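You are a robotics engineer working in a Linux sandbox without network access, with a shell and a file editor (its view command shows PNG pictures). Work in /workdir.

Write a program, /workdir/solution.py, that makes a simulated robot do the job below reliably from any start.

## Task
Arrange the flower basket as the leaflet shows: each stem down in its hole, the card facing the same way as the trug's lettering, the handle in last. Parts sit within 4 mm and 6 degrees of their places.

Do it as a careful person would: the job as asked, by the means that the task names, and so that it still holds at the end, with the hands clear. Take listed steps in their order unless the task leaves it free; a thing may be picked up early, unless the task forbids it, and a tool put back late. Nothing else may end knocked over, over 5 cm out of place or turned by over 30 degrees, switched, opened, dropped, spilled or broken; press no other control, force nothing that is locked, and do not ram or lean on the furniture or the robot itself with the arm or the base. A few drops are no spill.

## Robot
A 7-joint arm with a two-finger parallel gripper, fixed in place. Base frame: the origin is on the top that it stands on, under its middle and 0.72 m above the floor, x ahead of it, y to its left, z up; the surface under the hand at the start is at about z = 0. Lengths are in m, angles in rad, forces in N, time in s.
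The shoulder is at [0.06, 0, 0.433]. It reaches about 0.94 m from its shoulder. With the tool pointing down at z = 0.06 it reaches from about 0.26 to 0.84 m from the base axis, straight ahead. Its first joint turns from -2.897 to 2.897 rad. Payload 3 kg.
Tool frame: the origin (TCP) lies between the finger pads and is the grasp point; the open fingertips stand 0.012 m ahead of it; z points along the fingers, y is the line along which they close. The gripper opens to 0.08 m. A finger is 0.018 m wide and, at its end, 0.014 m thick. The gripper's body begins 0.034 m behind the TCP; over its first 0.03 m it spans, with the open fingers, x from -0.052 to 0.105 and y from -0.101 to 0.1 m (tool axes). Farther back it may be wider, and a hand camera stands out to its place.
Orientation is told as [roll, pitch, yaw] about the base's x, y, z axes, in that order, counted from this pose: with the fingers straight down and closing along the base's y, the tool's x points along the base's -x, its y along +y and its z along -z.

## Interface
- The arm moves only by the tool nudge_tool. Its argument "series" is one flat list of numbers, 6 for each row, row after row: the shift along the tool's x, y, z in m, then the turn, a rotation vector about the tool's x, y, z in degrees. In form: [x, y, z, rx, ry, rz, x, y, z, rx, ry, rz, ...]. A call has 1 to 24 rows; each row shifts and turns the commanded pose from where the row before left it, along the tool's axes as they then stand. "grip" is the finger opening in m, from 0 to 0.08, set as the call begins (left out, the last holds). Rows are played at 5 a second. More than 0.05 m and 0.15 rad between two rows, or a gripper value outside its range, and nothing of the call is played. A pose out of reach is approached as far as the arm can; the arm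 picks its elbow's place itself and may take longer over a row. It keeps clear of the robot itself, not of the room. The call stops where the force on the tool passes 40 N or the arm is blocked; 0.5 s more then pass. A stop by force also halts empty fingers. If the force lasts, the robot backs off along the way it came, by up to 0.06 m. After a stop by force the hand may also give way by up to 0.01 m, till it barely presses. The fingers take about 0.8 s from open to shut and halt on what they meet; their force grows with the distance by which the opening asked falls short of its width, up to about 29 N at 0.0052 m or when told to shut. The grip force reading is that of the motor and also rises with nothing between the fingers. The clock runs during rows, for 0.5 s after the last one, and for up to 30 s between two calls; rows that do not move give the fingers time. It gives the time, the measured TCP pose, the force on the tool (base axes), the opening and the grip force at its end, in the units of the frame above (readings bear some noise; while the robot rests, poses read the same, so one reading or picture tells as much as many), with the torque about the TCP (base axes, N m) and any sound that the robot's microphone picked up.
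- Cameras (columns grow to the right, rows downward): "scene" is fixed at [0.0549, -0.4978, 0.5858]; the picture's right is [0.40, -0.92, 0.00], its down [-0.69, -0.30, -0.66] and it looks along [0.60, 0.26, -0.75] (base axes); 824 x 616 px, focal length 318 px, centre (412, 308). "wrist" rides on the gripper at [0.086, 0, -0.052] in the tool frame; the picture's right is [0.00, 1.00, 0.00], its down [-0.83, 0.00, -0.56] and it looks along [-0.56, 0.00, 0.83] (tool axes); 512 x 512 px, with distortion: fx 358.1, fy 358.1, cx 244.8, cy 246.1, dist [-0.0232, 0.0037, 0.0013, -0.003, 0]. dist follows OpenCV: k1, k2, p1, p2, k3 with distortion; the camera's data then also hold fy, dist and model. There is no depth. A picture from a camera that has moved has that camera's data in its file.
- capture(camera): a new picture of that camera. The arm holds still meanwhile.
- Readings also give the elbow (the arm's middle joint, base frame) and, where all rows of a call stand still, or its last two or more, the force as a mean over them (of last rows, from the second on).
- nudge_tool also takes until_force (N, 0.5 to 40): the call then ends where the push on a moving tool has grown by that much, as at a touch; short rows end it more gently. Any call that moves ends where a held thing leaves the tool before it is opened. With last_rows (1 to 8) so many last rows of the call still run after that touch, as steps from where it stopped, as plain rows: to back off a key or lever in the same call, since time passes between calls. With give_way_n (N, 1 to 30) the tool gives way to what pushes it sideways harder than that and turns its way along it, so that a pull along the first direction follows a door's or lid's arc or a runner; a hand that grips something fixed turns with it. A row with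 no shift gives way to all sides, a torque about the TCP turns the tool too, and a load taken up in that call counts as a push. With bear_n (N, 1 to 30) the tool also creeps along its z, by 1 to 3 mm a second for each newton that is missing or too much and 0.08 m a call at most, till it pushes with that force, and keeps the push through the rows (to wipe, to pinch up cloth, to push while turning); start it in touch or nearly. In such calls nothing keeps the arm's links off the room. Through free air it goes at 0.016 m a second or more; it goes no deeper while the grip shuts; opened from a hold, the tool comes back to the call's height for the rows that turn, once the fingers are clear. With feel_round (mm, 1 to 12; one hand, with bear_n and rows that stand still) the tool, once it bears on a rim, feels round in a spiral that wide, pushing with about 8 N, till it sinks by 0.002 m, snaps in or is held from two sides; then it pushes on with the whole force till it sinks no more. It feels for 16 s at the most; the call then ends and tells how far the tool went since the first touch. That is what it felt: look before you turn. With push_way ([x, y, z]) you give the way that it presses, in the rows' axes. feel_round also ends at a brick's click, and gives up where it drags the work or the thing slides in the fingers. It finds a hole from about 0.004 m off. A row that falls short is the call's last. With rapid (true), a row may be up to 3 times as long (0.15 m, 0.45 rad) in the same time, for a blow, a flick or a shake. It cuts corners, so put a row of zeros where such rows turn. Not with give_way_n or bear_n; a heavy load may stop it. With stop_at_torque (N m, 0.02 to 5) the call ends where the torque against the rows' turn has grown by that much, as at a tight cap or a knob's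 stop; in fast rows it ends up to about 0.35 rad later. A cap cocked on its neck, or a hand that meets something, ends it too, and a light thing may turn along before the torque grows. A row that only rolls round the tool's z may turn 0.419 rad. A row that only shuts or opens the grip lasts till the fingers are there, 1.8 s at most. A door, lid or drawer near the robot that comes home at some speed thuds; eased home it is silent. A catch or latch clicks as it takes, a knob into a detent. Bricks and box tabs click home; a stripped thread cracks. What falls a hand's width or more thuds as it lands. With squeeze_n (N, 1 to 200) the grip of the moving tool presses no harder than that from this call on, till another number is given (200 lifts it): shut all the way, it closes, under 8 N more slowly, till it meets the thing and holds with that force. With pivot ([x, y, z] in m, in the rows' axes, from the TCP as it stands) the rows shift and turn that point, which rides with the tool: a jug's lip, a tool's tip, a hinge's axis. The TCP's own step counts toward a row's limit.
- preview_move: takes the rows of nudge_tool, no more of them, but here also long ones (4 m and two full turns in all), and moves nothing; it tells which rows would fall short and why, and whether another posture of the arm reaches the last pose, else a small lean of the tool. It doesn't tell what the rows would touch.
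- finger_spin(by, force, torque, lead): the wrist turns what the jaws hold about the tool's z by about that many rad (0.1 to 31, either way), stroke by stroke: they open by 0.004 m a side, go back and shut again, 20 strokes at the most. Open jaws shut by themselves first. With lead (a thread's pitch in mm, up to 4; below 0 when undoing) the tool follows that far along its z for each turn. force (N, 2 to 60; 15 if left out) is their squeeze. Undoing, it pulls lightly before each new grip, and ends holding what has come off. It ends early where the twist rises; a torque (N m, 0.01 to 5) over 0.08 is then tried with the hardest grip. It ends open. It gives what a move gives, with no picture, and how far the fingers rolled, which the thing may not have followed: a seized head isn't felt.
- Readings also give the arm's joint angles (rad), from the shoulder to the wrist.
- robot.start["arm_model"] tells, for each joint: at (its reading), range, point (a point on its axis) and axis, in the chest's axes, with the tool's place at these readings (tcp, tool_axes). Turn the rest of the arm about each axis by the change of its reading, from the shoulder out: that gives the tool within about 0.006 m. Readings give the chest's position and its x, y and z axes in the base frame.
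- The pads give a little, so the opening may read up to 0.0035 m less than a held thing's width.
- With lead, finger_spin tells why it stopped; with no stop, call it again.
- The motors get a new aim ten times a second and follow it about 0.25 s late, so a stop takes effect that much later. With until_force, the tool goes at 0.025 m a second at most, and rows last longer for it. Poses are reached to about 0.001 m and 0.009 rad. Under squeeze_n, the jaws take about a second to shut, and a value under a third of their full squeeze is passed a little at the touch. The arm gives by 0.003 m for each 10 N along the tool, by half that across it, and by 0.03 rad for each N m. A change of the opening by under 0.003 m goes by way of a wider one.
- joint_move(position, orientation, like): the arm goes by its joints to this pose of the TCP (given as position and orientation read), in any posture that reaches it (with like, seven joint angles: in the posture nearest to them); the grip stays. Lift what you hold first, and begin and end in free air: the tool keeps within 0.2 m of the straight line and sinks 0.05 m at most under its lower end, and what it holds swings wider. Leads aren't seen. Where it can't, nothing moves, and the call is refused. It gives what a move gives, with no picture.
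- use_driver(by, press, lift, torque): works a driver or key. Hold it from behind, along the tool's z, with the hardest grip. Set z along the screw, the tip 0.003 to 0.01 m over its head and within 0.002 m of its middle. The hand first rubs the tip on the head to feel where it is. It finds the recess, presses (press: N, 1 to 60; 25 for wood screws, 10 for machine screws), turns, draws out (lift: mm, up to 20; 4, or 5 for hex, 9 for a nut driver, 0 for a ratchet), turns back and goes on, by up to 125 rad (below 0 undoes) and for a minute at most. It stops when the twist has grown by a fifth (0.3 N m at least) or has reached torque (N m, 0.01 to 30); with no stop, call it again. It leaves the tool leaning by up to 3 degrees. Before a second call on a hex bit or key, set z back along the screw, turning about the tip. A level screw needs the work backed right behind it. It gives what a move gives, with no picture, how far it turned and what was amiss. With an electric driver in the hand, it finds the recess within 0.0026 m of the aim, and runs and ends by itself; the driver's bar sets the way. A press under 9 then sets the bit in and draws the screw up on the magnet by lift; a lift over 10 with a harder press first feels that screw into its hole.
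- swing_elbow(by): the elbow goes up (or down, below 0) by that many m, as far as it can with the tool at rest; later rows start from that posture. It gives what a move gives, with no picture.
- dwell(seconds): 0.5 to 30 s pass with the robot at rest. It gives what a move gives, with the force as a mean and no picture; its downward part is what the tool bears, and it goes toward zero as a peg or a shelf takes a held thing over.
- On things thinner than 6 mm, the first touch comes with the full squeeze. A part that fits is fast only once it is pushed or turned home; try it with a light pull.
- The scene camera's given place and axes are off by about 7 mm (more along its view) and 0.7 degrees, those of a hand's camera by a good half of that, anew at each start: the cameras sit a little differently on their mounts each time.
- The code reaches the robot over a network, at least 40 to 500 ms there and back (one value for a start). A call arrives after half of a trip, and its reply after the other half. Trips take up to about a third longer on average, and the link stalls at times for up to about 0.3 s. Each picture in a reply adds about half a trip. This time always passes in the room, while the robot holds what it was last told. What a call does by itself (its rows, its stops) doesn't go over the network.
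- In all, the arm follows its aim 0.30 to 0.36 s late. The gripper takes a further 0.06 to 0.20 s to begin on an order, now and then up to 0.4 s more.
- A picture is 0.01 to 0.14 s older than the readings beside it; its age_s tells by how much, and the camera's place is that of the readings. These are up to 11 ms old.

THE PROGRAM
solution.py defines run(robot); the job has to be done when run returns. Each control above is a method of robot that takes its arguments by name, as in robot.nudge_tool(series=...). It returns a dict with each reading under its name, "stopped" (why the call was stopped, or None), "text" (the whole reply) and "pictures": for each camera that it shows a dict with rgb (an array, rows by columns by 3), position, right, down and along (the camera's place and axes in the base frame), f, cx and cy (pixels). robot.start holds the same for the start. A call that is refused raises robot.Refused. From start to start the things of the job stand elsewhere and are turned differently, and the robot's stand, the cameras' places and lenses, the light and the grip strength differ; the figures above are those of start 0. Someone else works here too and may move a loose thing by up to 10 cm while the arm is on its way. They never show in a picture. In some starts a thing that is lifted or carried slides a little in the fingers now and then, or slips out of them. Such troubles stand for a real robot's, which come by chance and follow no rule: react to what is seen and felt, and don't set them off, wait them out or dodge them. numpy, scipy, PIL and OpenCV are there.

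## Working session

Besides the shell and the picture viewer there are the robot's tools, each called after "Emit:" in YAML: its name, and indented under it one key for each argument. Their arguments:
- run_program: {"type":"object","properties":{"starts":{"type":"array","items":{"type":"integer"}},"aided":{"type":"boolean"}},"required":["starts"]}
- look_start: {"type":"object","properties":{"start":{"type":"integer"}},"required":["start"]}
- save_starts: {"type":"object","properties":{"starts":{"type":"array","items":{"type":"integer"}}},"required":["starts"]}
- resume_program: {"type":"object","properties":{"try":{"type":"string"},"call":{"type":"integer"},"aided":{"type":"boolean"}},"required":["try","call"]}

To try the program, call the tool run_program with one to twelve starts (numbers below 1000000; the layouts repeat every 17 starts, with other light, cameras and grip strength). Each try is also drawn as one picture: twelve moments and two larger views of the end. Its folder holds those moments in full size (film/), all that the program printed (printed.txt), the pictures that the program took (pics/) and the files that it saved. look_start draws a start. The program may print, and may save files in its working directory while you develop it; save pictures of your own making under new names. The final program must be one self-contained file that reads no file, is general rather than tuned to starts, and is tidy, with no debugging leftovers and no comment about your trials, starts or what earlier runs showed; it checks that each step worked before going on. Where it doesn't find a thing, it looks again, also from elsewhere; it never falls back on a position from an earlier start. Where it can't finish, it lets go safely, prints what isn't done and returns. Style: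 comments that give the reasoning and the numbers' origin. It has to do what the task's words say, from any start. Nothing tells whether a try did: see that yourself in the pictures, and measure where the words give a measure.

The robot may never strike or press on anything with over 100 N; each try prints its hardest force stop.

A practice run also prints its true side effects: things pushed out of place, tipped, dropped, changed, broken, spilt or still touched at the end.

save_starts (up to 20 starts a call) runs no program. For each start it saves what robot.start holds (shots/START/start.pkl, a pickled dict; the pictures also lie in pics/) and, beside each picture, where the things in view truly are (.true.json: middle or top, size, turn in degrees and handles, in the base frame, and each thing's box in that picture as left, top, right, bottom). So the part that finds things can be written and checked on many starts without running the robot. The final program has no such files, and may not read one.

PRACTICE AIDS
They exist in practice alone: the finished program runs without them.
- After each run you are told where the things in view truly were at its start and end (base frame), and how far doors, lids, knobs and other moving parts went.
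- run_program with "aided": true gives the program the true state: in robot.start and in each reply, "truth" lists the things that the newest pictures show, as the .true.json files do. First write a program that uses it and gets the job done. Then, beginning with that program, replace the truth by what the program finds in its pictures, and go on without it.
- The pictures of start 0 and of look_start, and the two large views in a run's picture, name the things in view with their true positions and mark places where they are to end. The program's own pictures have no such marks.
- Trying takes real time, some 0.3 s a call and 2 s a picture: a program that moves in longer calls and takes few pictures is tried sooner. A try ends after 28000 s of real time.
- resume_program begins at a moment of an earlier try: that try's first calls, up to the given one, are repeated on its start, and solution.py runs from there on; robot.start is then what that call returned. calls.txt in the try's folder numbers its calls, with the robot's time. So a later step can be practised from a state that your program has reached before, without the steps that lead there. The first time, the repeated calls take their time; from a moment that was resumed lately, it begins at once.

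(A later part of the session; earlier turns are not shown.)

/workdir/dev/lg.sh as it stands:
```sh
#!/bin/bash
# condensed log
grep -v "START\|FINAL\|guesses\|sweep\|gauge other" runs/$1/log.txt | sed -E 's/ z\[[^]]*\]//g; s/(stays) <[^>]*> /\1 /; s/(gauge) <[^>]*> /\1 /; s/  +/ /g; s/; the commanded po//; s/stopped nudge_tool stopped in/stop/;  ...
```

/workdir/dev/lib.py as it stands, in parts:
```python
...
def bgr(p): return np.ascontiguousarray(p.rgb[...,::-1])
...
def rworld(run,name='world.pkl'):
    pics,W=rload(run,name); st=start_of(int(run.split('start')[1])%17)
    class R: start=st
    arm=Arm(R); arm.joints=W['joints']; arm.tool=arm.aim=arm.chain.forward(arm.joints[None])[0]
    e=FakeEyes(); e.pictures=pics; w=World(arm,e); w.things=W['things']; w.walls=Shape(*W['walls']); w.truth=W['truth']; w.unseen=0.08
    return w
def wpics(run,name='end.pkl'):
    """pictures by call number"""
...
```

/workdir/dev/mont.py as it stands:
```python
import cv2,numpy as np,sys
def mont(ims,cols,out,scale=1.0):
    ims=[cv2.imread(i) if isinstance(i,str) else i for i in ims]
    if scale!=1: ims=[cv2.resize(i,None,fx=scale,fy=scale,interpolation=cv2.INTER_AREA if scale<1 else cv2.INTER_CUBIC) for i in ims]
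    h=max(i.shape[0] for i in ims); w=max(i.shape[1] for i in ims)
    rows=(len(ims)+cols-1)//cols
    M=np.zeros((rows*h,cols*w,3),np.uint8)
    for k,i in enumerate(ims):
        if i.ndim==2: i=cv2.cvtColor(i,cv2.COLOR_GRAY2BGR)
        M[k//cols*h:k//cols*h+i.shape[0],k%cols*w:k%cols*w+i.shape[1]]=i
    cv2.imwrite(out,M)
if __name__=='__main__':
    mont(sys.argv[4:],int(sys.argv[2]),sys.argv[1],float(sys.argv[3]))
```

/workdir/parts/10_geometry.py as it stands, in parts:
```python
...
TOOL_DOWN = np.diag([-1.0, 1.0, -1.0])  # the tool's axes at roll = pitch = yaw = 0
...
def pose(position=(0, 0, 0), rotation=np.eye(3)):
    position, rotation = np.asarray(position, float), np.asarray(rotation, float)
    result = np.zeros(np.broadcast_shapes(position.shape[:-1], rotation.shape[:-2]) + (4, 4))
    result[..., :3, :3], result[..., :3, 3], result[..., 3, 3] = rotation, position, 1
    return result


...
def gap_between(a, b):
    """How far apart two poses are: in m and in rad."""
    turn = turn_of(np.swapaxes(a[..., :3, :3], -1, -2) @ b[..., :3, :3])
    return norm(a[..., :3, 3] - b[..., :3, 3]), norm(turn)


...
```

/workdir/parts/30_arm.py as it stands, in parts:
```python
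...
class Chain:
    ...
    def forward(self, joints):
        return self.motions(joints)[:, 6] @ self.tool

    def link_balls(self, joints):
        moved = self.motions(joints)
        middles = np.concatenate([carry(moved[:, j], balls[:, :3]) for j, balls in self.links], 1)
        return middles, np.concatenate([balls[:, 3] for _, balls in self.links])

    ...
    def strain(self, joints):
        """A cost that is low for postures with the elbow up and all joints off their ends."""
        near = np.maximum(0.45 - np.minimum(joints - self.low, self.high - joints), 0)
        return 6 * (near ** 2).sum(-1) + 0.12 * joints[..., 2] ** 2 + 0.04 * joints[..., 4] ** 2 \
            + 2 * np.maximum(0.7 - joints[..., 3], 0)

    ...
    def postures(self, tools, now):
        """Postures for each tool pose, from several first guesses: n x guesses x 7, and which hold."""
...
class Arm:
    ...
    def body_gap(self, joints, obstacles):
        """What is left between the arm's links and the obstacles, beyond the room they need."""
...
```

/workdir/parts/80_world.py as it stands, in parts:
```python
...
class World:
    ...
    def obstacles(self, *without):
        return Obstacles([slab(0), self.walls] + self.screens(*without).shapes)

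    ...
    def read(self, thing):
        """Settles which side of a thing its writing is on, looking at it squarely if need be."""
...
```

View /workdir/runs/014_start26/film.png

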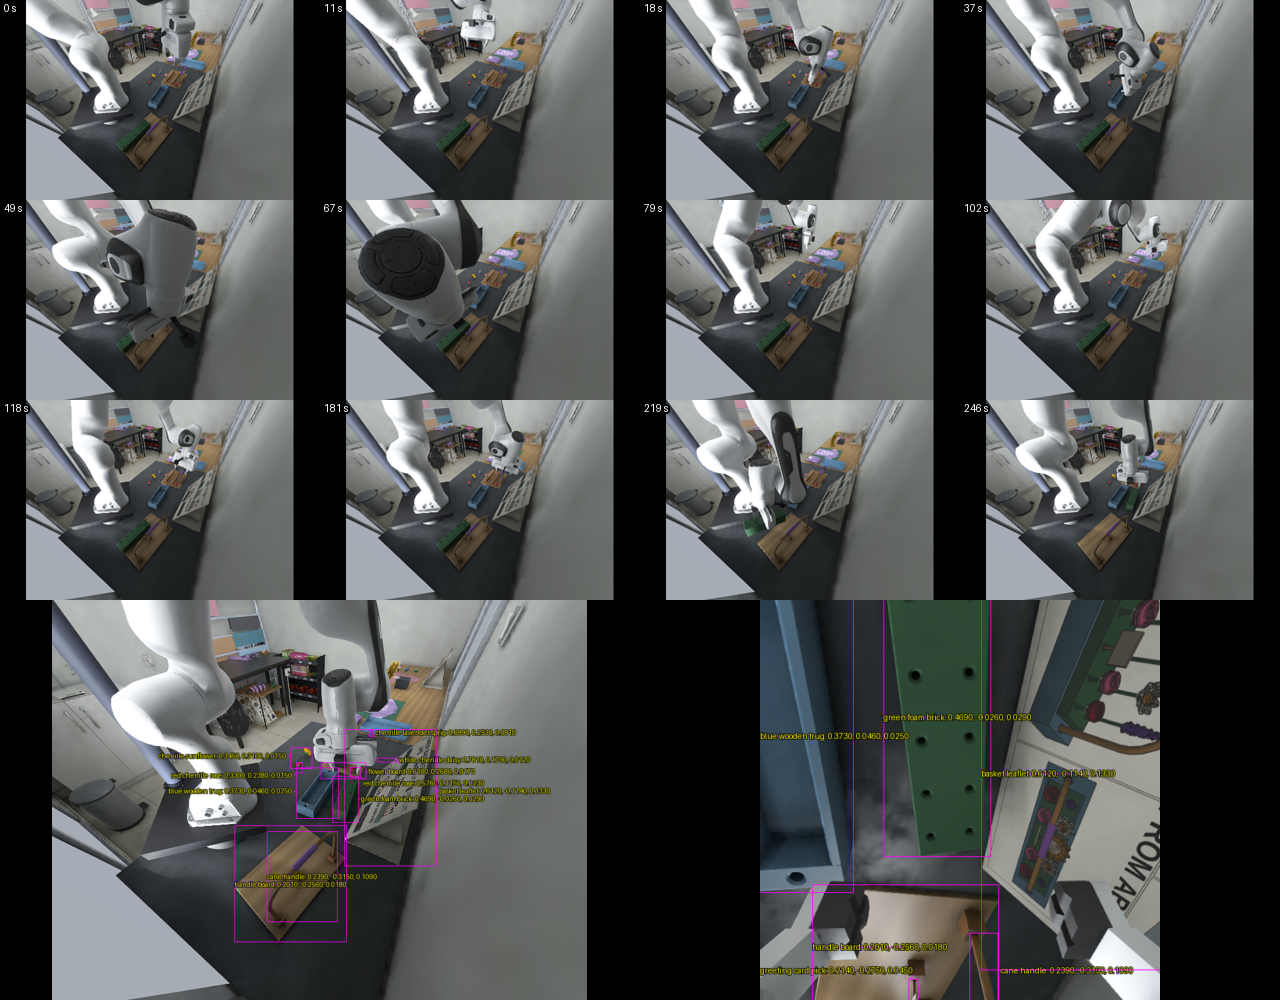

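```bash
cd /workdir && export OMP_NUM_THREADS=1; python3 - <<'EOF'
exec(open('/workdir/dev/lib.py').read())
for run,pos,ori,like in (('014_start25',(0.36,0.253,0.194),(0,-0.157,0.117),(1.968,0.24,-1.063,2.785,0.643,0.16,0.181)),('014_start26',(0.396,0.068,0.138),(0,-0.067,-2.298),(1.102,0.326,-0.673,2.776,0.808,0.244,1.949))):
    w=rworld(run); arm=w.arm; c=arm.chain
    T=pose(pos,Rotation.from_euler('xyz',ori).as_matrix()@TOOL_DOWN)
    print(gap_between(c.forward(np.array(like)[None])[0],T))
    J,good=c.postures(T[None],arm.joints)
    for j,g in zip(J[0],good[0]): print(j,g,c.strain(j),arm.body_gap(j[None],w.obstacles()))
    print(c.strain(np.array(like)),arm.body_gap(np.array(like)[None],w.obstacles()))
    print(c.link_balls(np.array(like)[None])[0][0][[0,4,7,12,-1]])
EOF
```

```text
(np.float64(0.0009385532134171406), np.float64(0.0008581244125410157))
[ 0.6851  0.0836 -0.056   2.7969 -0.5276  0.1437  1.0307] True 0.27608445548348 [0.1463]
[ 1.8645  0.1871 -1.0127  2.8068  0.4073  0.13    0.3506] True 0.41986706780529315 [0.1369]
[ 0.0202  0.109   0.5628  2.7716 -0.7563  0.1863  1.1977] True 0.265733518888164 [0.1515]
[ 1.2862  0.0961 -0.5976  2.8153 -0.2677  0.1193  0.841 ] True 0.35889798362642444 [0.1426]
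[-1.2826 -0.1849  2.132   2.8074  0.3964  0.129   0.3585] True 0.8436037720848241 [0.1374]
[ 1.3589  0.1005 -0.6591  2.8174 -0.2213  0.1168  0.8073] True 0.3729276175205297 [0.1422]
0.38766722140000043 [0.1288]
[[0.0453 0.0346 0.5864]
 [0.121  0.1034 0.7407]
 [0.144  0.2027 0.6981]
 [0.2258 0.157  0.5002]
 [0.2442 0.2241 0.3844]]
(np.float64(0.00041825449463993205), np.float64(0.0007309555117879524))
[-0.372   0.2563  0.4161  2.7853 -0.7397  0.2251 -3.2203] True 0.2819627894216366 [0.1513]
[ 1.4894  0.5213 -0.984   2.7243  1.1798  0.4445  1.6998] True 0.3171136540879342 [0.1201]
[-0.5553  0.2889  0.5702  2.7677 -0.8753  0.2676 -3.1237] True 0.2658894600249616 [0.155]
[-0.3534  0.2537  0.4007  2.787  -0.7255  0.2215 -3.2305] True 0.28711559860871977 [0.151]
[ 1.4316  0.4778 -0.9374  2.732   1.1252  0.4007  1.7328] True 0.34964021316417937 [0.1194]
[ 1.4707  0.5064 -0.9689  2.7268  1.1621  0.4295  1.7103] True 0.32581530225238287 [0.1198]
0.9174228429999999 [0.1192]
[[0.0829 0.0451 0.5828]
 [0.2009 0.0775 0.7218]
 [0.2621 0.1521 0.6679]
 [0.2742 0.0772 0.5057]
 [0.3226 0.1088 0.3464]]
```

```bash
cd /workdir && export OMP_NUM_THREADS=1; sed -n 90,110p dev/lib.py; cat dev/mont.py; python3 - <<'EOF'
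exec(open('/workdir/dev/lib.py').read())
P=wpics('014_start24'); P=P[0] if isinstance(P,tuple) else P
print(sorted(P)[28:70])
ks=[k for k in sorted(P) if 316<=k<=335][:4]+[k for k in sorted(P) if 224<=k<=240][:2]
ims=[np.clip(bgr(P[k])*1.2,0,255).astype(np.uint8) for k in ks]
print(ks)
cv2.imwrite('tmp/a.png',np.vstack([np.hstack(ims[:3]),np.hstack(ims[3:6])]))
EOF
```

```text
        while i<len(files) and norm(eye-js[i]['position'])>0.004: i+=1
        if i==len(files): break
        j=dict(js[i]); j['rgb']=cv2.imread(files[i])[...,::-1]; i+=1
        p=Picture(j,cam); p.__dict__.update(m); blank_fingers(p,p.tool,p.width); out[m['call']]=p
    W['things']=[Thing(KINDS[n],f) for n,f in W['things']]
    return out,W
def held_thing(p,kind):
    src=np.concatenate([q.points for q in kind.parts]); dst=carry(p.tool,np.concatenate(p.held))
    R,_=Rotation.align_vectors(dst-dst.mean(0),src-src.mean(0)); R=R.as_matrix(); return Thing(kind,pose(dst.mean(0)-R@src.mean(0),R))
import cv2,numpy as np,sys
def mont(ims,cols,out,scale=1.0):
    ims=[cv2.imread(i) if isinstance(i,str) else i for i in ims]
    if scale!=1: ims=[cv2.resize(i,None,fx=scale,fy=scale,interpolation=cv2.INTER_AREA if scale<1 else cv2.INTER_CUBIC) for i in ims]
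    h=max(i.shape[0] for i in ims); w=max(i.shape[1] for i in ims)
    rows=(len(ims)+cols-1)//cols
    M=np.zeros((rows*h,cols*w,3),np.uint8)
    for k,i in enumerate(ims):
        if i.ndim==2: i=cv2.cvtColor(i,cv2.COLOR_GRAY2BGR)
        M[k//cols*h:k//cols*h+i.shape[0],k%cols*w:k%cols*w+i.shape[1]]=i
    cv2.imwrite(out,M)
if __name__=='__main__':
    mont(sys.argv[4:],int(sys.argv[2]),sys.argv[1],float(sys.argv[3]))
[100, 102, 104, 107, 111, 114, 121, 129, 131, 143, 145, 150, 162, 164, 176, 178, 182, 195, 197, 201, 210, 212, 221, 226, 234, 237, 239, 242, 246, 260, 262, 265, 271, 273, 285, 289, 294, 302, 311, 318, 326, 328]
[318, 326, 328, 331, 226, 234]
```

View /workdir/tmp/a.png

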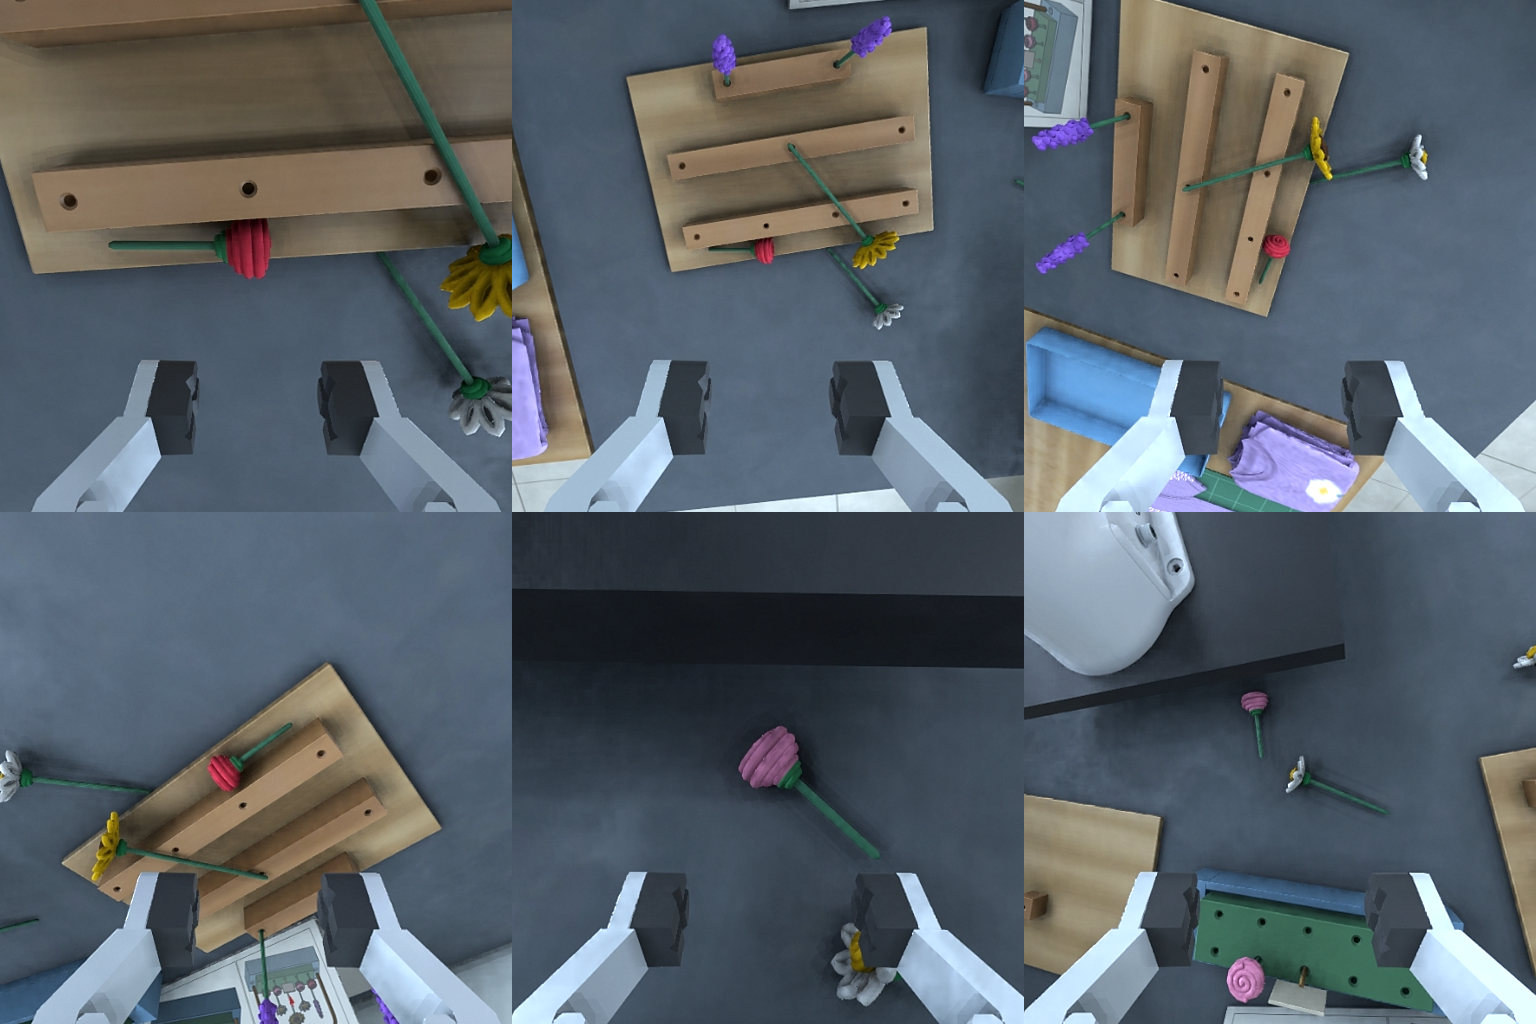

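```bash
cd /workdir && dev/lg.sh 014_start28 175 | awk '/PLAN daisy in hole 4/{f=1} f' | grep -v "POSTURE\|REFUSED\|stem end" | awk '/MISHAP/{c++} c<3' | tail -62
```

```text
[396|892|172] stays <daisy [0.344 0.25 0.012] err[ 0.7 -0.2 0.7] dtilt-1> 1 0.8 1 0.000319
[398|898|172] reached <daisy [0.344 0.25 0.012] err[ 0.7 -0.2 0.7] dtilt-1> [0.6 0.1 0.1] [-0.4 0. 1. ]
[399|900|172] gripped 0.0178 0.04
[404|913|174] gauge <daisy [ 0.368 -0.108 0.183] err[ 0.6 -0.7 0.8] dtilt1> [ 1.1 -0.1 1.6] [ 0.1 0.5 -0.1] 0.0182
[406|916|174] stays <trug [ 0.434 -0.015 0.025] err[0.6 0.4 0. ] dtilt0 dyaw0.6> 2 0.976 0.38 0.000698
[406|916|174] stays <brick [ 0.435 -0.016 0.041] err[ 1.6 -0.8 -0. ] dtilt0 dyaw-0.5> 2 0.987 0.819 0.000412
[411|924|174] above <daisy [ 0.419 -0.056 0.129] err[0.3 0. 0.9] dtilt-1>
[413|930|174] felt <daisy [ 0.419 -0.056 0.096] err[ 0.2 -0.2 0.4] dtilt0> [ 0.1 -0.2] depth 27.6 of 0.028 [-0.4 0.7 0.9]
[418|939|175] stays <trug [ 0.433 -0.015 0.025] err[0.4 0.4 0. ] dtilt0 dyaw0.4> 1 0.848 0.626 0.000492
[418|939|176] stays <brick [ 0.435 -0.016 0.041] err[ 0.8 -0.8 -0. ] dtilt0 dyaw-0.5> 1 0.896 0.435 0.000703
[418|939|176] present <daisy [ 0.42 -0.056 0.096] err[ 0.6 0.9 -0. ] dtilt-2> 18 18 0.854
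[418|939|176] PLAN sunflower in hole 3 of the back row inf None None
[418|939|177] LAY ANEW <sunflower [ 0.532 -0.062 0.015] err[0.5 0.5 0.2] dtilt-0> -59/w54/z136/o70R 2.71
[421|944|177] stays <sunflower [ 0.533 -0.062 0.015] err[1.9 0.1 0.1] dtilt-0> 1 0.389 1 0.00198
[421|944|177] MISHAP the sunflower is no longer where it was
[426|952|179] stays <trug [ 0.433 -0.014 0.025] err[0.2 0.6 0. ] dtilt0 dyaw0.4> 2 0.902 0.739 0.000445
[426|952|179] stays <brick [ 0.435 -0.016 0.041] err[ 0.7 -0.7 -0. ] dtilt0 dyaw-0.5> 2 0.898 0.428 0.000267
[426|952|179] stays <lavender [0.665 0.129 0.08 ] err[-0.3 1.7 -0.5] dtilt-0> 2 0.818 0.819 0.000902
[426|952|179] stays <card [ 0.422 -0.003 0.079] err[ 1.3 0. -0. ] dtilt-0 dyaw-0.4> 2 0.388 0.667 0.000515
[426|952|179] present <card [ 0.422 -0.003 0.079] err[ 1.2 -0.2 -0. ] dtilt-1 dyaw-0.1> 22 12 0.161
[426|952|179] present <pink rose [0.45 0.025 0.078] err[-0.1 0.6 -0. ] dtilt-2> 40 24 0.535
[426|952|179] present <red rose [0.477 0.054 0.078] err[ 0.9 0.1 -0. ] dtilt-2> 48 24 1
[426|952|179] present <daisy [0.473 0.003 0.096] err[ 1.5 -1. -0. ] dtilt-1> 36 18 0.715
[431|964|182] settle <card [ 0.443 -0.249 0.089] FALSE? dtilt-1 dyaw108.0> 2 0.352 0.13 [-0.26 -0.1 -0.16 -0.11]
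[433|968|183] settle <card [ 0.438 -0.257 0.087] FALSE? dtilt92 dyaw60.8> 2 0.111 0.00503 [-0.27]
[436|975|184] settle <card [ 0.517 -0.211 0.118] FALSE? dtilt93 dyaw-102.0> 2 0.0323 0.0816 [-0.21]
[441|984|186] settle <card [0.265 0.018 0.011] FALSE? dtilt95 dyaw145.8> 2 0.0264 0 [-0.29]
[443|988|187] settle <card [ 0.308 -0.322 0.045] FALSE? dtilt-3 dyaw-131.6> 2 0.152 0 [-0.28 -0.12 -0.23 0.09 0.1 ]
[447|999|190] settle <sunflower [ 0.531 -0.061 0.015] err[0.2 0.7 0.3] dtilt-0> 2 0.725 0.886 [0.69 0.7 0.81 0.78]
[467|1044|196] settle <card [ 0.308 -0.322 0.045] FALSE? dtilt-3 dyaw-154.0> 2 0.139 0 [-0.15 -0.19 -0.17 -0.14 -0.14]
[470|1050|197] settle <card [ 0.258 -0.369 0.069] FALSE? dtilt85 dyaw-168.9> 2 0.139 0 [-0.27]
[472|1053|198] settle <card [ 0.274 -0.353 0.089] FALSE? dtilt81 dyaw-175.0> 2 0.139 0 [-0.27]
[472|1053|198] settle <card [ 0.281 -0.461 0. ] FALSE? dtilt85 dyaw154.6> 2 0.303 0.0562 [-0.24 -0.11 -0.05]
[493|1101|206] settle <card [ 0.008 -0.491 0.002] FALSE? dtilt79 dyaw67.0> 2 0.112 0.0918 [-0.19 -0.19 -0.23]
[496|1105|207] settle <card [ 0.045 -0.504 0.049] FALSE? dtilt87 dyaw95.8> 2 0.102 0.0457 [-0.29 -0.23 -0.26]
[499|1111|208] settle <card [ 0.083 -0.521 0.017] FALSE? dtilt92 dyaw51.1> 2 0.0852 0.0645 [-0.27 -0.22 -0.25]
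[502|1120|211] settle <card [ 0.308 -0.322 0.045] FALSE? dtilt-3 dyaw-57.2> 2 0.0663 0 [-0.28 -0.16 -0.23 0.09]
[505|1124|212] settle <card [ 0.308 -0.322 0.045] FALSE? dtilt-3 dyaw-177.0> 2 0.0663 0 [-0.2 -0.16 -0.25 0.09]
[570|1286|238] settle <card [ 0.308 -0.322 0.045] FALSE? dtilt-3 dyaw-120.8> 2 0.0663 0 [-0.29 0.09 0.09]
[570|1286|238] MISHAP no card was found
[575|1294|241] stays <trug [ 0.433 -0.015 0.025] err[0.3 0.3 0. ] dtilt0 dyaw0.3> 2 0.794 0.814 0.00045
[575|1294|241] stays <brick [ 0.435 -0.016 0.041] err[ 0.8 -1.1 -0. ] dtilt0 dyaw-0.4> 2 0.589 0.416 0.000321
[575|1294|241] present <pink rose [0.45 0.024 0.078] err[-0.1 0.3 -0. ] dtilt-2> 43 24 0.438
[575|1294|241] present <pink rose [ 0.396 -0.035 0.078] err[ 2. -1.8 -0. ] dtilt-3> 40 24 0.477
[575|1294|241] present <red rose [0.477 0.054 0.078] err[ 0.9 -0.2 -0. ] dtilt-2> 48 24 1
[575|1294|241] present <red rose [ 0.369 -0.064 0.078] err[ 1. -1.4 -0. ] dtilt-3> 38 24 0.757
[575|1294|241] present <daisy [0.474 0.003 0.096] err[ 1.5 -1.3 -0. ] dtilt-1> 36 18 0.611
[575|1294|241] present <daisy [ 0.42 -0.056 0.096] err[ 0.6 0.6 -0. ] dtilt-2> 36 18 0.593
[575|1294|241] stays <sunflower [ 0.531 -0.061 0.015] err[-0.1 0.9 0.2] dtilt-0> 2 0.878 1 0.00121
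[584|1313|244] settle <card [ 0.08 -0.402 0.045] FALSE? dtilt82 dyaw-23.2> 2 0.0253 0 [-0.29]
[590|1328|246] settle <card [ 0.04 -0.438 0.026] FALSE? dtilt80 dyaw-19.9> 2 0.0406 0.0808 [-0.21]
[596|1339|248] settle <card [ 0.308 -0.322 0.045] FALSE? dtilt-3 dyaw42.9> 2 0.0663 0 [-0.27 -0.15 -0.18 0.09]
[611|1370|257] settle <card [ 0.522 -0.18 0.041] FALSE? dtilt89 dyaw-143.8> 2 0.256 0.0877 [-0.07]
[615|1378|259] settle <card [0.743 0.011 0.09 ] FALSE? dtilt84 dyaw-66.9> 2 0.31 0.154 [-0.21 -0. ]
[627|1416|265] settle <card [-0.208 0.089 0.098] FALSE? dtilt2 dyaw42.0> 2 0.119 0.419 [-0.29 0.14 -0.21 0.09]
[627|1416|265] settle <card [-0.208 0.089 0.098] FALSE? dtilt2 dyaw42.0> 2 0.119 0.419 [-0.23 -0.24 0.14 0.09]
[645|1464|272] settle <card [-0.294 0.12 0.07 ] FALSE? dtilt87 dyaw-29.7> 2 0.0259 0 [-0.29]
[666|1515|281] settle <card [ 0.535 -0.176 0.039] FALSE? dtilt93 dyaw-158.1> 2 0.394 0.0612 [-0.04]
[714|1621|300] settle <card [ 0.308 -0.322 0.045] FALSE? dtilt-3 dyaw-80.7> 2 0.0663 0 [-0.22 -0.04 -0.11 0.09 0.09]
[718|1631|301] settle <card [ 0.534 -0.177 0.038] FALSE? dtilt98 dyaw-162.9> 2 0.404 0.0968 [-0.01]
[721|1636|302] settle <card [ 0.517 -0.188 0.056] FALSE? dtilt91 dyaw-172.8> 2 0.145 0.121 [-0.11]
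[728|1651|305] settle <card [-0.061 0.273 0.058] FALSE? dtilt82 dyaw117.7> 2 0.38 0.117 [-0.22 -0.11 -0.11 -0.15]
```

```bash
cd /workdir && dev/lg.sh 014_start35 175 | awk '/LAY ANEW/{f=1} f' | grep -v "POSTURE\|stem end\|stays\|present" | head -36
```

```text
[82|171|57] LAY ANEW <daisy [0.203 0.113 0.016] err[ 0.2 -1. -0.4] dtilt-0> -108/w40/z102/o56R 3.45
[86|191|57] reached <daisy [0.203 0.113 0.016] err[ 0.2 -0.6 -0.4] dtilt-0> [ -0.1 -0.1 -33.7] [-0.1 0.2 0.4]
[86|191|57] no grip 0.0561
[88|194|57] MISHAP the fingers did not get the daisy
[100|217|63] settle <daisy [0.203 0.113 0.015] err[ 0.4 -0.7 -0.6] dtilt-0> 2 0.866 0.87 [0.71 0.71 0.17 0.54 0.82 0.56 0.82]
[100|217|74] LAY ANEW <red rose [0.196 0.02 0.015] err[-0.1 -1.2 0.1] dtilt0> 95/w4/z14/o33R 3.28
[106|244|76] reached <red rose [0.196 0.02 0.015] err[ 0.2 -0.9 0. ] dtilt0> [0.2 0.2 0.1] [0. 0. 0.4]
[107|245|76] gripped 0.0015 0.004
[120|279|83] settle <red rose [ 0.416 -0.332 0.015] err[-0.4 -0.7 -0. ] dtilt0> 2 0.623 0.86 [-0.2 0.62 -0.06 -0.15 0.09 0.52 0.76]
[120|279|97] LAY ANEW <daisy [0.203 0.113 0.015] err[ 0.4 -0.7 -0.6] dtilt-0> -108/w40/z102/o56R 3.69
[125|305|98] reached <daisy [0.203 0.114 0.015] err[ 0.4 -0.3 -0.6] dtilt-0> [ -0.6 0. -26.9] [-0.6 0. 0.5]
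[125|305|98] no grip 0.0565
[127|308|98] MISHAP the fingers did not get the daisy
[138|328|102] settle <daisy [0.202 0.114 0.011] err[-1.3 -0.2 -5.1] dtilt2> 2 0.632 0.664 [ 0.45 0.4 -0.11]
[138|328|118] PLAN brick in the trug 0.449 <brick [ 0.619 -0.2 0.036] err[-0.1 0.2 -1.1] dtilt1 dyaw-0.2> 0/w54/z54/o80
[144|357|118] reached <brick [ 0.619 -0.199 0.036] err[ 0.4 0.5 -1.1] dtilt1 dyaw-0.0> [0.1 0.3 0.4] [-0.1 0.1 -0.1]
[145|359|118] gripped 0.0536 0.054
[149|369|121] gauge rigid 1.25 0.987
[149|369|121] gauge <brick [0.338 0.028 0.112] err[-0.3 -0.1 -1.4] dtilt-1 dyaw-179.7> [ 0. 0. -0.2] [-0.1 0.3 -0.2] 0.0536
[156|378|121] above <brick [0.363 0.003 0.083] err[ 0.3 0.6 -1.5] dtilt-1 dyaw-179.7>
[158|385|121] felt <brick [0.364 0.002 0.04 ] err[-0.1 0.5 -0.7] dtilt-1 dyaw-179.7> [-1. -0.8] depth 38.7 of 0.038 [ 1.1 -0.1 -0.3]
[165|399|125] PLAN card in hole 3 of the front row 0.392 <card [ 0.688 -0.156 0.045] err[-0.2 -1.1 -0. ] dtilt-1 dyaw1.6> 9/w40/z66/o58
[171|414|126] reached <card [ 0.688 -0.156 0.045] err[-0.2 -0.9 -0.1] dtilt-1 dyaw0.6> [ 0.6 -0.8 -0.3] [-0.5 0.2 -0.8]
[172|416|126] gripped 0.0394 0.04
[175|421|127] REFUSED joint_move it found no way there; nothing moved {'position': array([ 0.372, -0.01 , 0.193]), 'orientation': array([ 0. , -0.157, 0.682]), 'like': array([
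[176|426|127] stop row 10: the held thing left the toolse is now the measured on [-0.8, -1.0, 0.2]
[176|426|127] SOUND ['heard: thud, thud']
[176|426|127] MISHAP the card slipped out
[189|450|133] settle <card [ 0.504 -0.09 0.002] err[ 0.4 0. -1.1] dtilt1 dyaw-179.8> 2 0.934 0.964 [0.84 0.84 0.21]
[189|450|133] PLAN card in hole 3 of the front row inf None None
[189|450|133] PLAN card in hole 3 of the front row inf None None
[189|450|133] PLAN card in its block inf None None
[189|450|133] PLAN card in its block inf None None
[189|450|133] MISHAP the card is out of the hand's reach
[198|466|137] PLAN card in hole 3 of the front row inf None None
[198|466|137] PLAN card in hole 3 of the front row inf None None
```

```bash
cd /workdir; wc -l parts/* dev/*.py; cat dev/mk.sh; cat dev/x_log.py; cat dev/x_run.py
```

```text
    14 parts/00_head.py
   116 parts/10_geometry.py
   159 parts/20_clearance.py
   389 parts/30_arm.py
   116 parts/40_picture.py
    44 parts/50_table.py
    53 parts/60_look.py
   218 parts/65_things.py
   124 parts/70_fit.py
   146 parts/72_search.py
    47 parts/75_room.py
   375 parts/80_world.py
    97 parts/82_basket.py
   284 parts/85_plan.py
    71 parts/88_gauge.py
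   227 parts/90_hand.py
   194 parts/95_job.py
    13 parts/99_run.py
    32 dev/base.py
     6 dev/ed.py
    13 dev/fin.py
    98 dev/lib.py
    12 dev/mkcache.py
    13 dev/mont.py
    19 dev/o1.py
    31 dev/o2.py
    19 dev/o3.py
    18 dev/t_cal.py
    24 dev/t_diag.py
    43 dev/t_dry.py
    18 dev/t_gauge.py
    24 dev/t_gauge2.py
    44 dev/t_gauge3.py
    24 dev/t_map.py
    24 dev/t_parts.py
    33 dev/t_plan.py
    34 dev/t_prof.py
    13 dev/t_route.py
    34 dev/t_search.py
    11 dev/t_table.py
     2 dev/x_cache.py
     9 dev/x_census.py
    15 dev/x_exp.py
    49 dev/x_log.py
    62 dev/x_phys.py
    24 dev/x_run.py
    65 dev/x_survey.py
  3500 total
#!/bin/bash
# usage: mk.sh [extra files]  -> solution.py from parts + extras
cd /workdir; cat parts/*.py "$@" > solution.py; python3 -c "import ast;ast.parse(open('solution.py').read())" && wc -l solution.py


# ---- development only ----
import pickle as _pickle, time as _time, traceback as _tb
np.set_printoptions(suppress=True,precision=4,linewidth=200)
_LOG=open('log.txt','w'); _S=dict(t=0.0,truth=[],calls=0,pics=[])
_MID={'trug':(0,0,.025),'brick':(0,0,.029),'flower board':(0,0,.017),'handle board':(0,0,.018),'leaflet':(0,.0965,.133),'handle':(0,0,.101),'card':(0,0,.037),'red rose':(0,0,.036),'pink rose':(0,0,.036),'daisy':(0,0,.054),'sunflower':(0,0,.071),'lavender':(0,0,.0725)}
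_KEY={'handle':'cane','red rose':'red ch','pink rose':'pink ch','daisy':'daisy','sunflower':'sunfl','lavender':'lavender'}
def _vs(th):
    n=th.kind.name; c=carry(th.frame,_MID[n]); L=[t for t in _S['truth'] if _KEY.get(n,n) in t['name']]
    s='<%s %s z%s'%(n,np.round(c,3),np.round(th.frame[:3,2],2))
    if L:
        t=min(L,key=lambda t:norm(c-t['centre'])); e=1000*(c-t['centre'])
        s+=' err%s'%np.round(e,1) if norm(e)<40 else ' FALSE?'
        s+=' dtilt%.0f'%(np.degrees(np.arccos(np.clip(th.frame[2,2],-1,1)))-t.get('tilt',0))
        if n in('trug','brick','card','handle','leaflet') or 'board' in n: s+=' dyaw%.1f'%((np.degrees(yaw_of(th.frame))-t['yaw']+180)%360-180)
    return s+'>'
def note(*words):
    def f(w):
        if isinstance(w,Thing): return _vs(w)
        if isinstance(w,(float,np.floating)): return '%.3g'%w
        return str(w)
    print('[%d|%.0f|%.0f]'%(_S['calls'],_S['t'],_time.process_time()),*map(f,words),file=_LOG,flush=True)
class _Spy:
    def __init__(s,robot): s.r=robot; s.Refused=robot.Refused; s.start=robot.start; s._take(robot.start)
    def _take(s,o):
        _S['t']=o.get('time',_S['t']) or _S['t']
        new=o.get('truth') or []
        names=[t['name'] for t in new]
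        old=[u for u in _S['truth'] if u['name'] not in names or ('chenille' in u['name'] and 'sunfl' not in u['name'] and names.count(u['name'])<2 and all(t['name']!=u['name'] or norm(np.subtract(t['centre'],u['centre']))>0.004 for t in new))]
        _S['truth']=list(new)+old[:40]
    def __getattr__(s,name):
        def call(**k):
            _S['calls']+=1
            try: o=getattr(s.r,name)(**k)
            except s.r.Refused as e:
                note('REFUSED',name,str(e)[:150],{a:np.round(b,3) for a,b in k.items() if a!='series'}); raise
            s._take(o)
            if name=='joint_move' and np.abs(np.subtract(o['joint angles'],k['like'])).max()>0.15: note('  POSTURE off',np.round(np.subtract(o['joint angles'],k['like']),2))
            if o.get('stopped'): note('  stopped',name,str(o['stopped'])[:90],o.get('wrist_force'))
            if o.get('sound') or 'thud' in o.get('text',''): note('  SOUND',[l for l in o.get('text','').split('\n') if 'thud' in l or 'sound' in l])
            return o
        return call
_snap=Eyes.shoot
def _snap2(self):
    p=_snap(self); p.call=_S['calls']; _S['pics'].append(dict(call=p.call,tool=self.arm.tool,width=self.arm.width,joints=self.arm.joints,truth=_S['truth'],held=self.held)); return p
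Eyes.shoot=_snap2
def _dump(world,name):
    _pickle.dump(dict(things=[(t.kind.name,t.frame) for t in world.things],walls=tuple(world.walls),error=world.eyes.wrist.error,balance=world.eyes.wrist.balance,pics=_S['pics'],truth=_S['truth'],joints=world.arm.joints,call=_S['calls']),open(name,'wb'))

def nm(h):
    H=h.tool; lean=np.degrees(np.arccos(np.clip(-H[2,2],-1,1)))*(1 if H[2,0]<1e-6 else -1)
    return ('rim' if abs(H[2,1])>0.95 else '%d'%round(lean))+'/w%.0f/z%.0f/o%.0f%s'%(1000*h.width,1000*h.point[2],1000*h.opening,'R'*h.rough)
def _key(start): return '%.4f %.4f %.3f'%(start['position'][0],start['position'][1],start['pictures']['wrist']['f'])
def run(robot):
    robot=_Spy(robot); job=Job(robot); world=job.world
    try:
        C=_pickle.loads(_CACHE).get(_key(robot.start)) if '_CACHE' in globals() else None
        if C:
            K={k.name:k for k in (*PARTS,TRUG,RACK,BOARD,LEAFLET)}
            world.things=[Thing(K[n],np.array(f)) for n,f in C['things']]; world.walls=Shape([(np.array(a),np.array(b)) for a,b in C['walls']]); world.unseen=0.08
            job.eyes.wrist.error=np.array(C['error']); job.eyes.wrist.balance=np.array(C['balance'])
        else:
            world.survey(); _dump(world,'world.pkl')
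        for t in world.things: note('START',t)
        job.build()
    except Exception as e: note(_tb.format_exc()); print('EXC',repr(e)[:100])
    try: job.finish()
    except Exception as e: note(_tb.format_exc()); print('EXC2',repr(e)[:100])
    for t in world.things: note('FINAL',t)
    note('cpu',_time.process_time())
    print('undone',len(job.basket.undone()) if world.all_of(TRUG) else 12,'cpu %.0f'%_time.process_time(),'calls',_S['calls'])
    _dump(world,'end.pkl')
```

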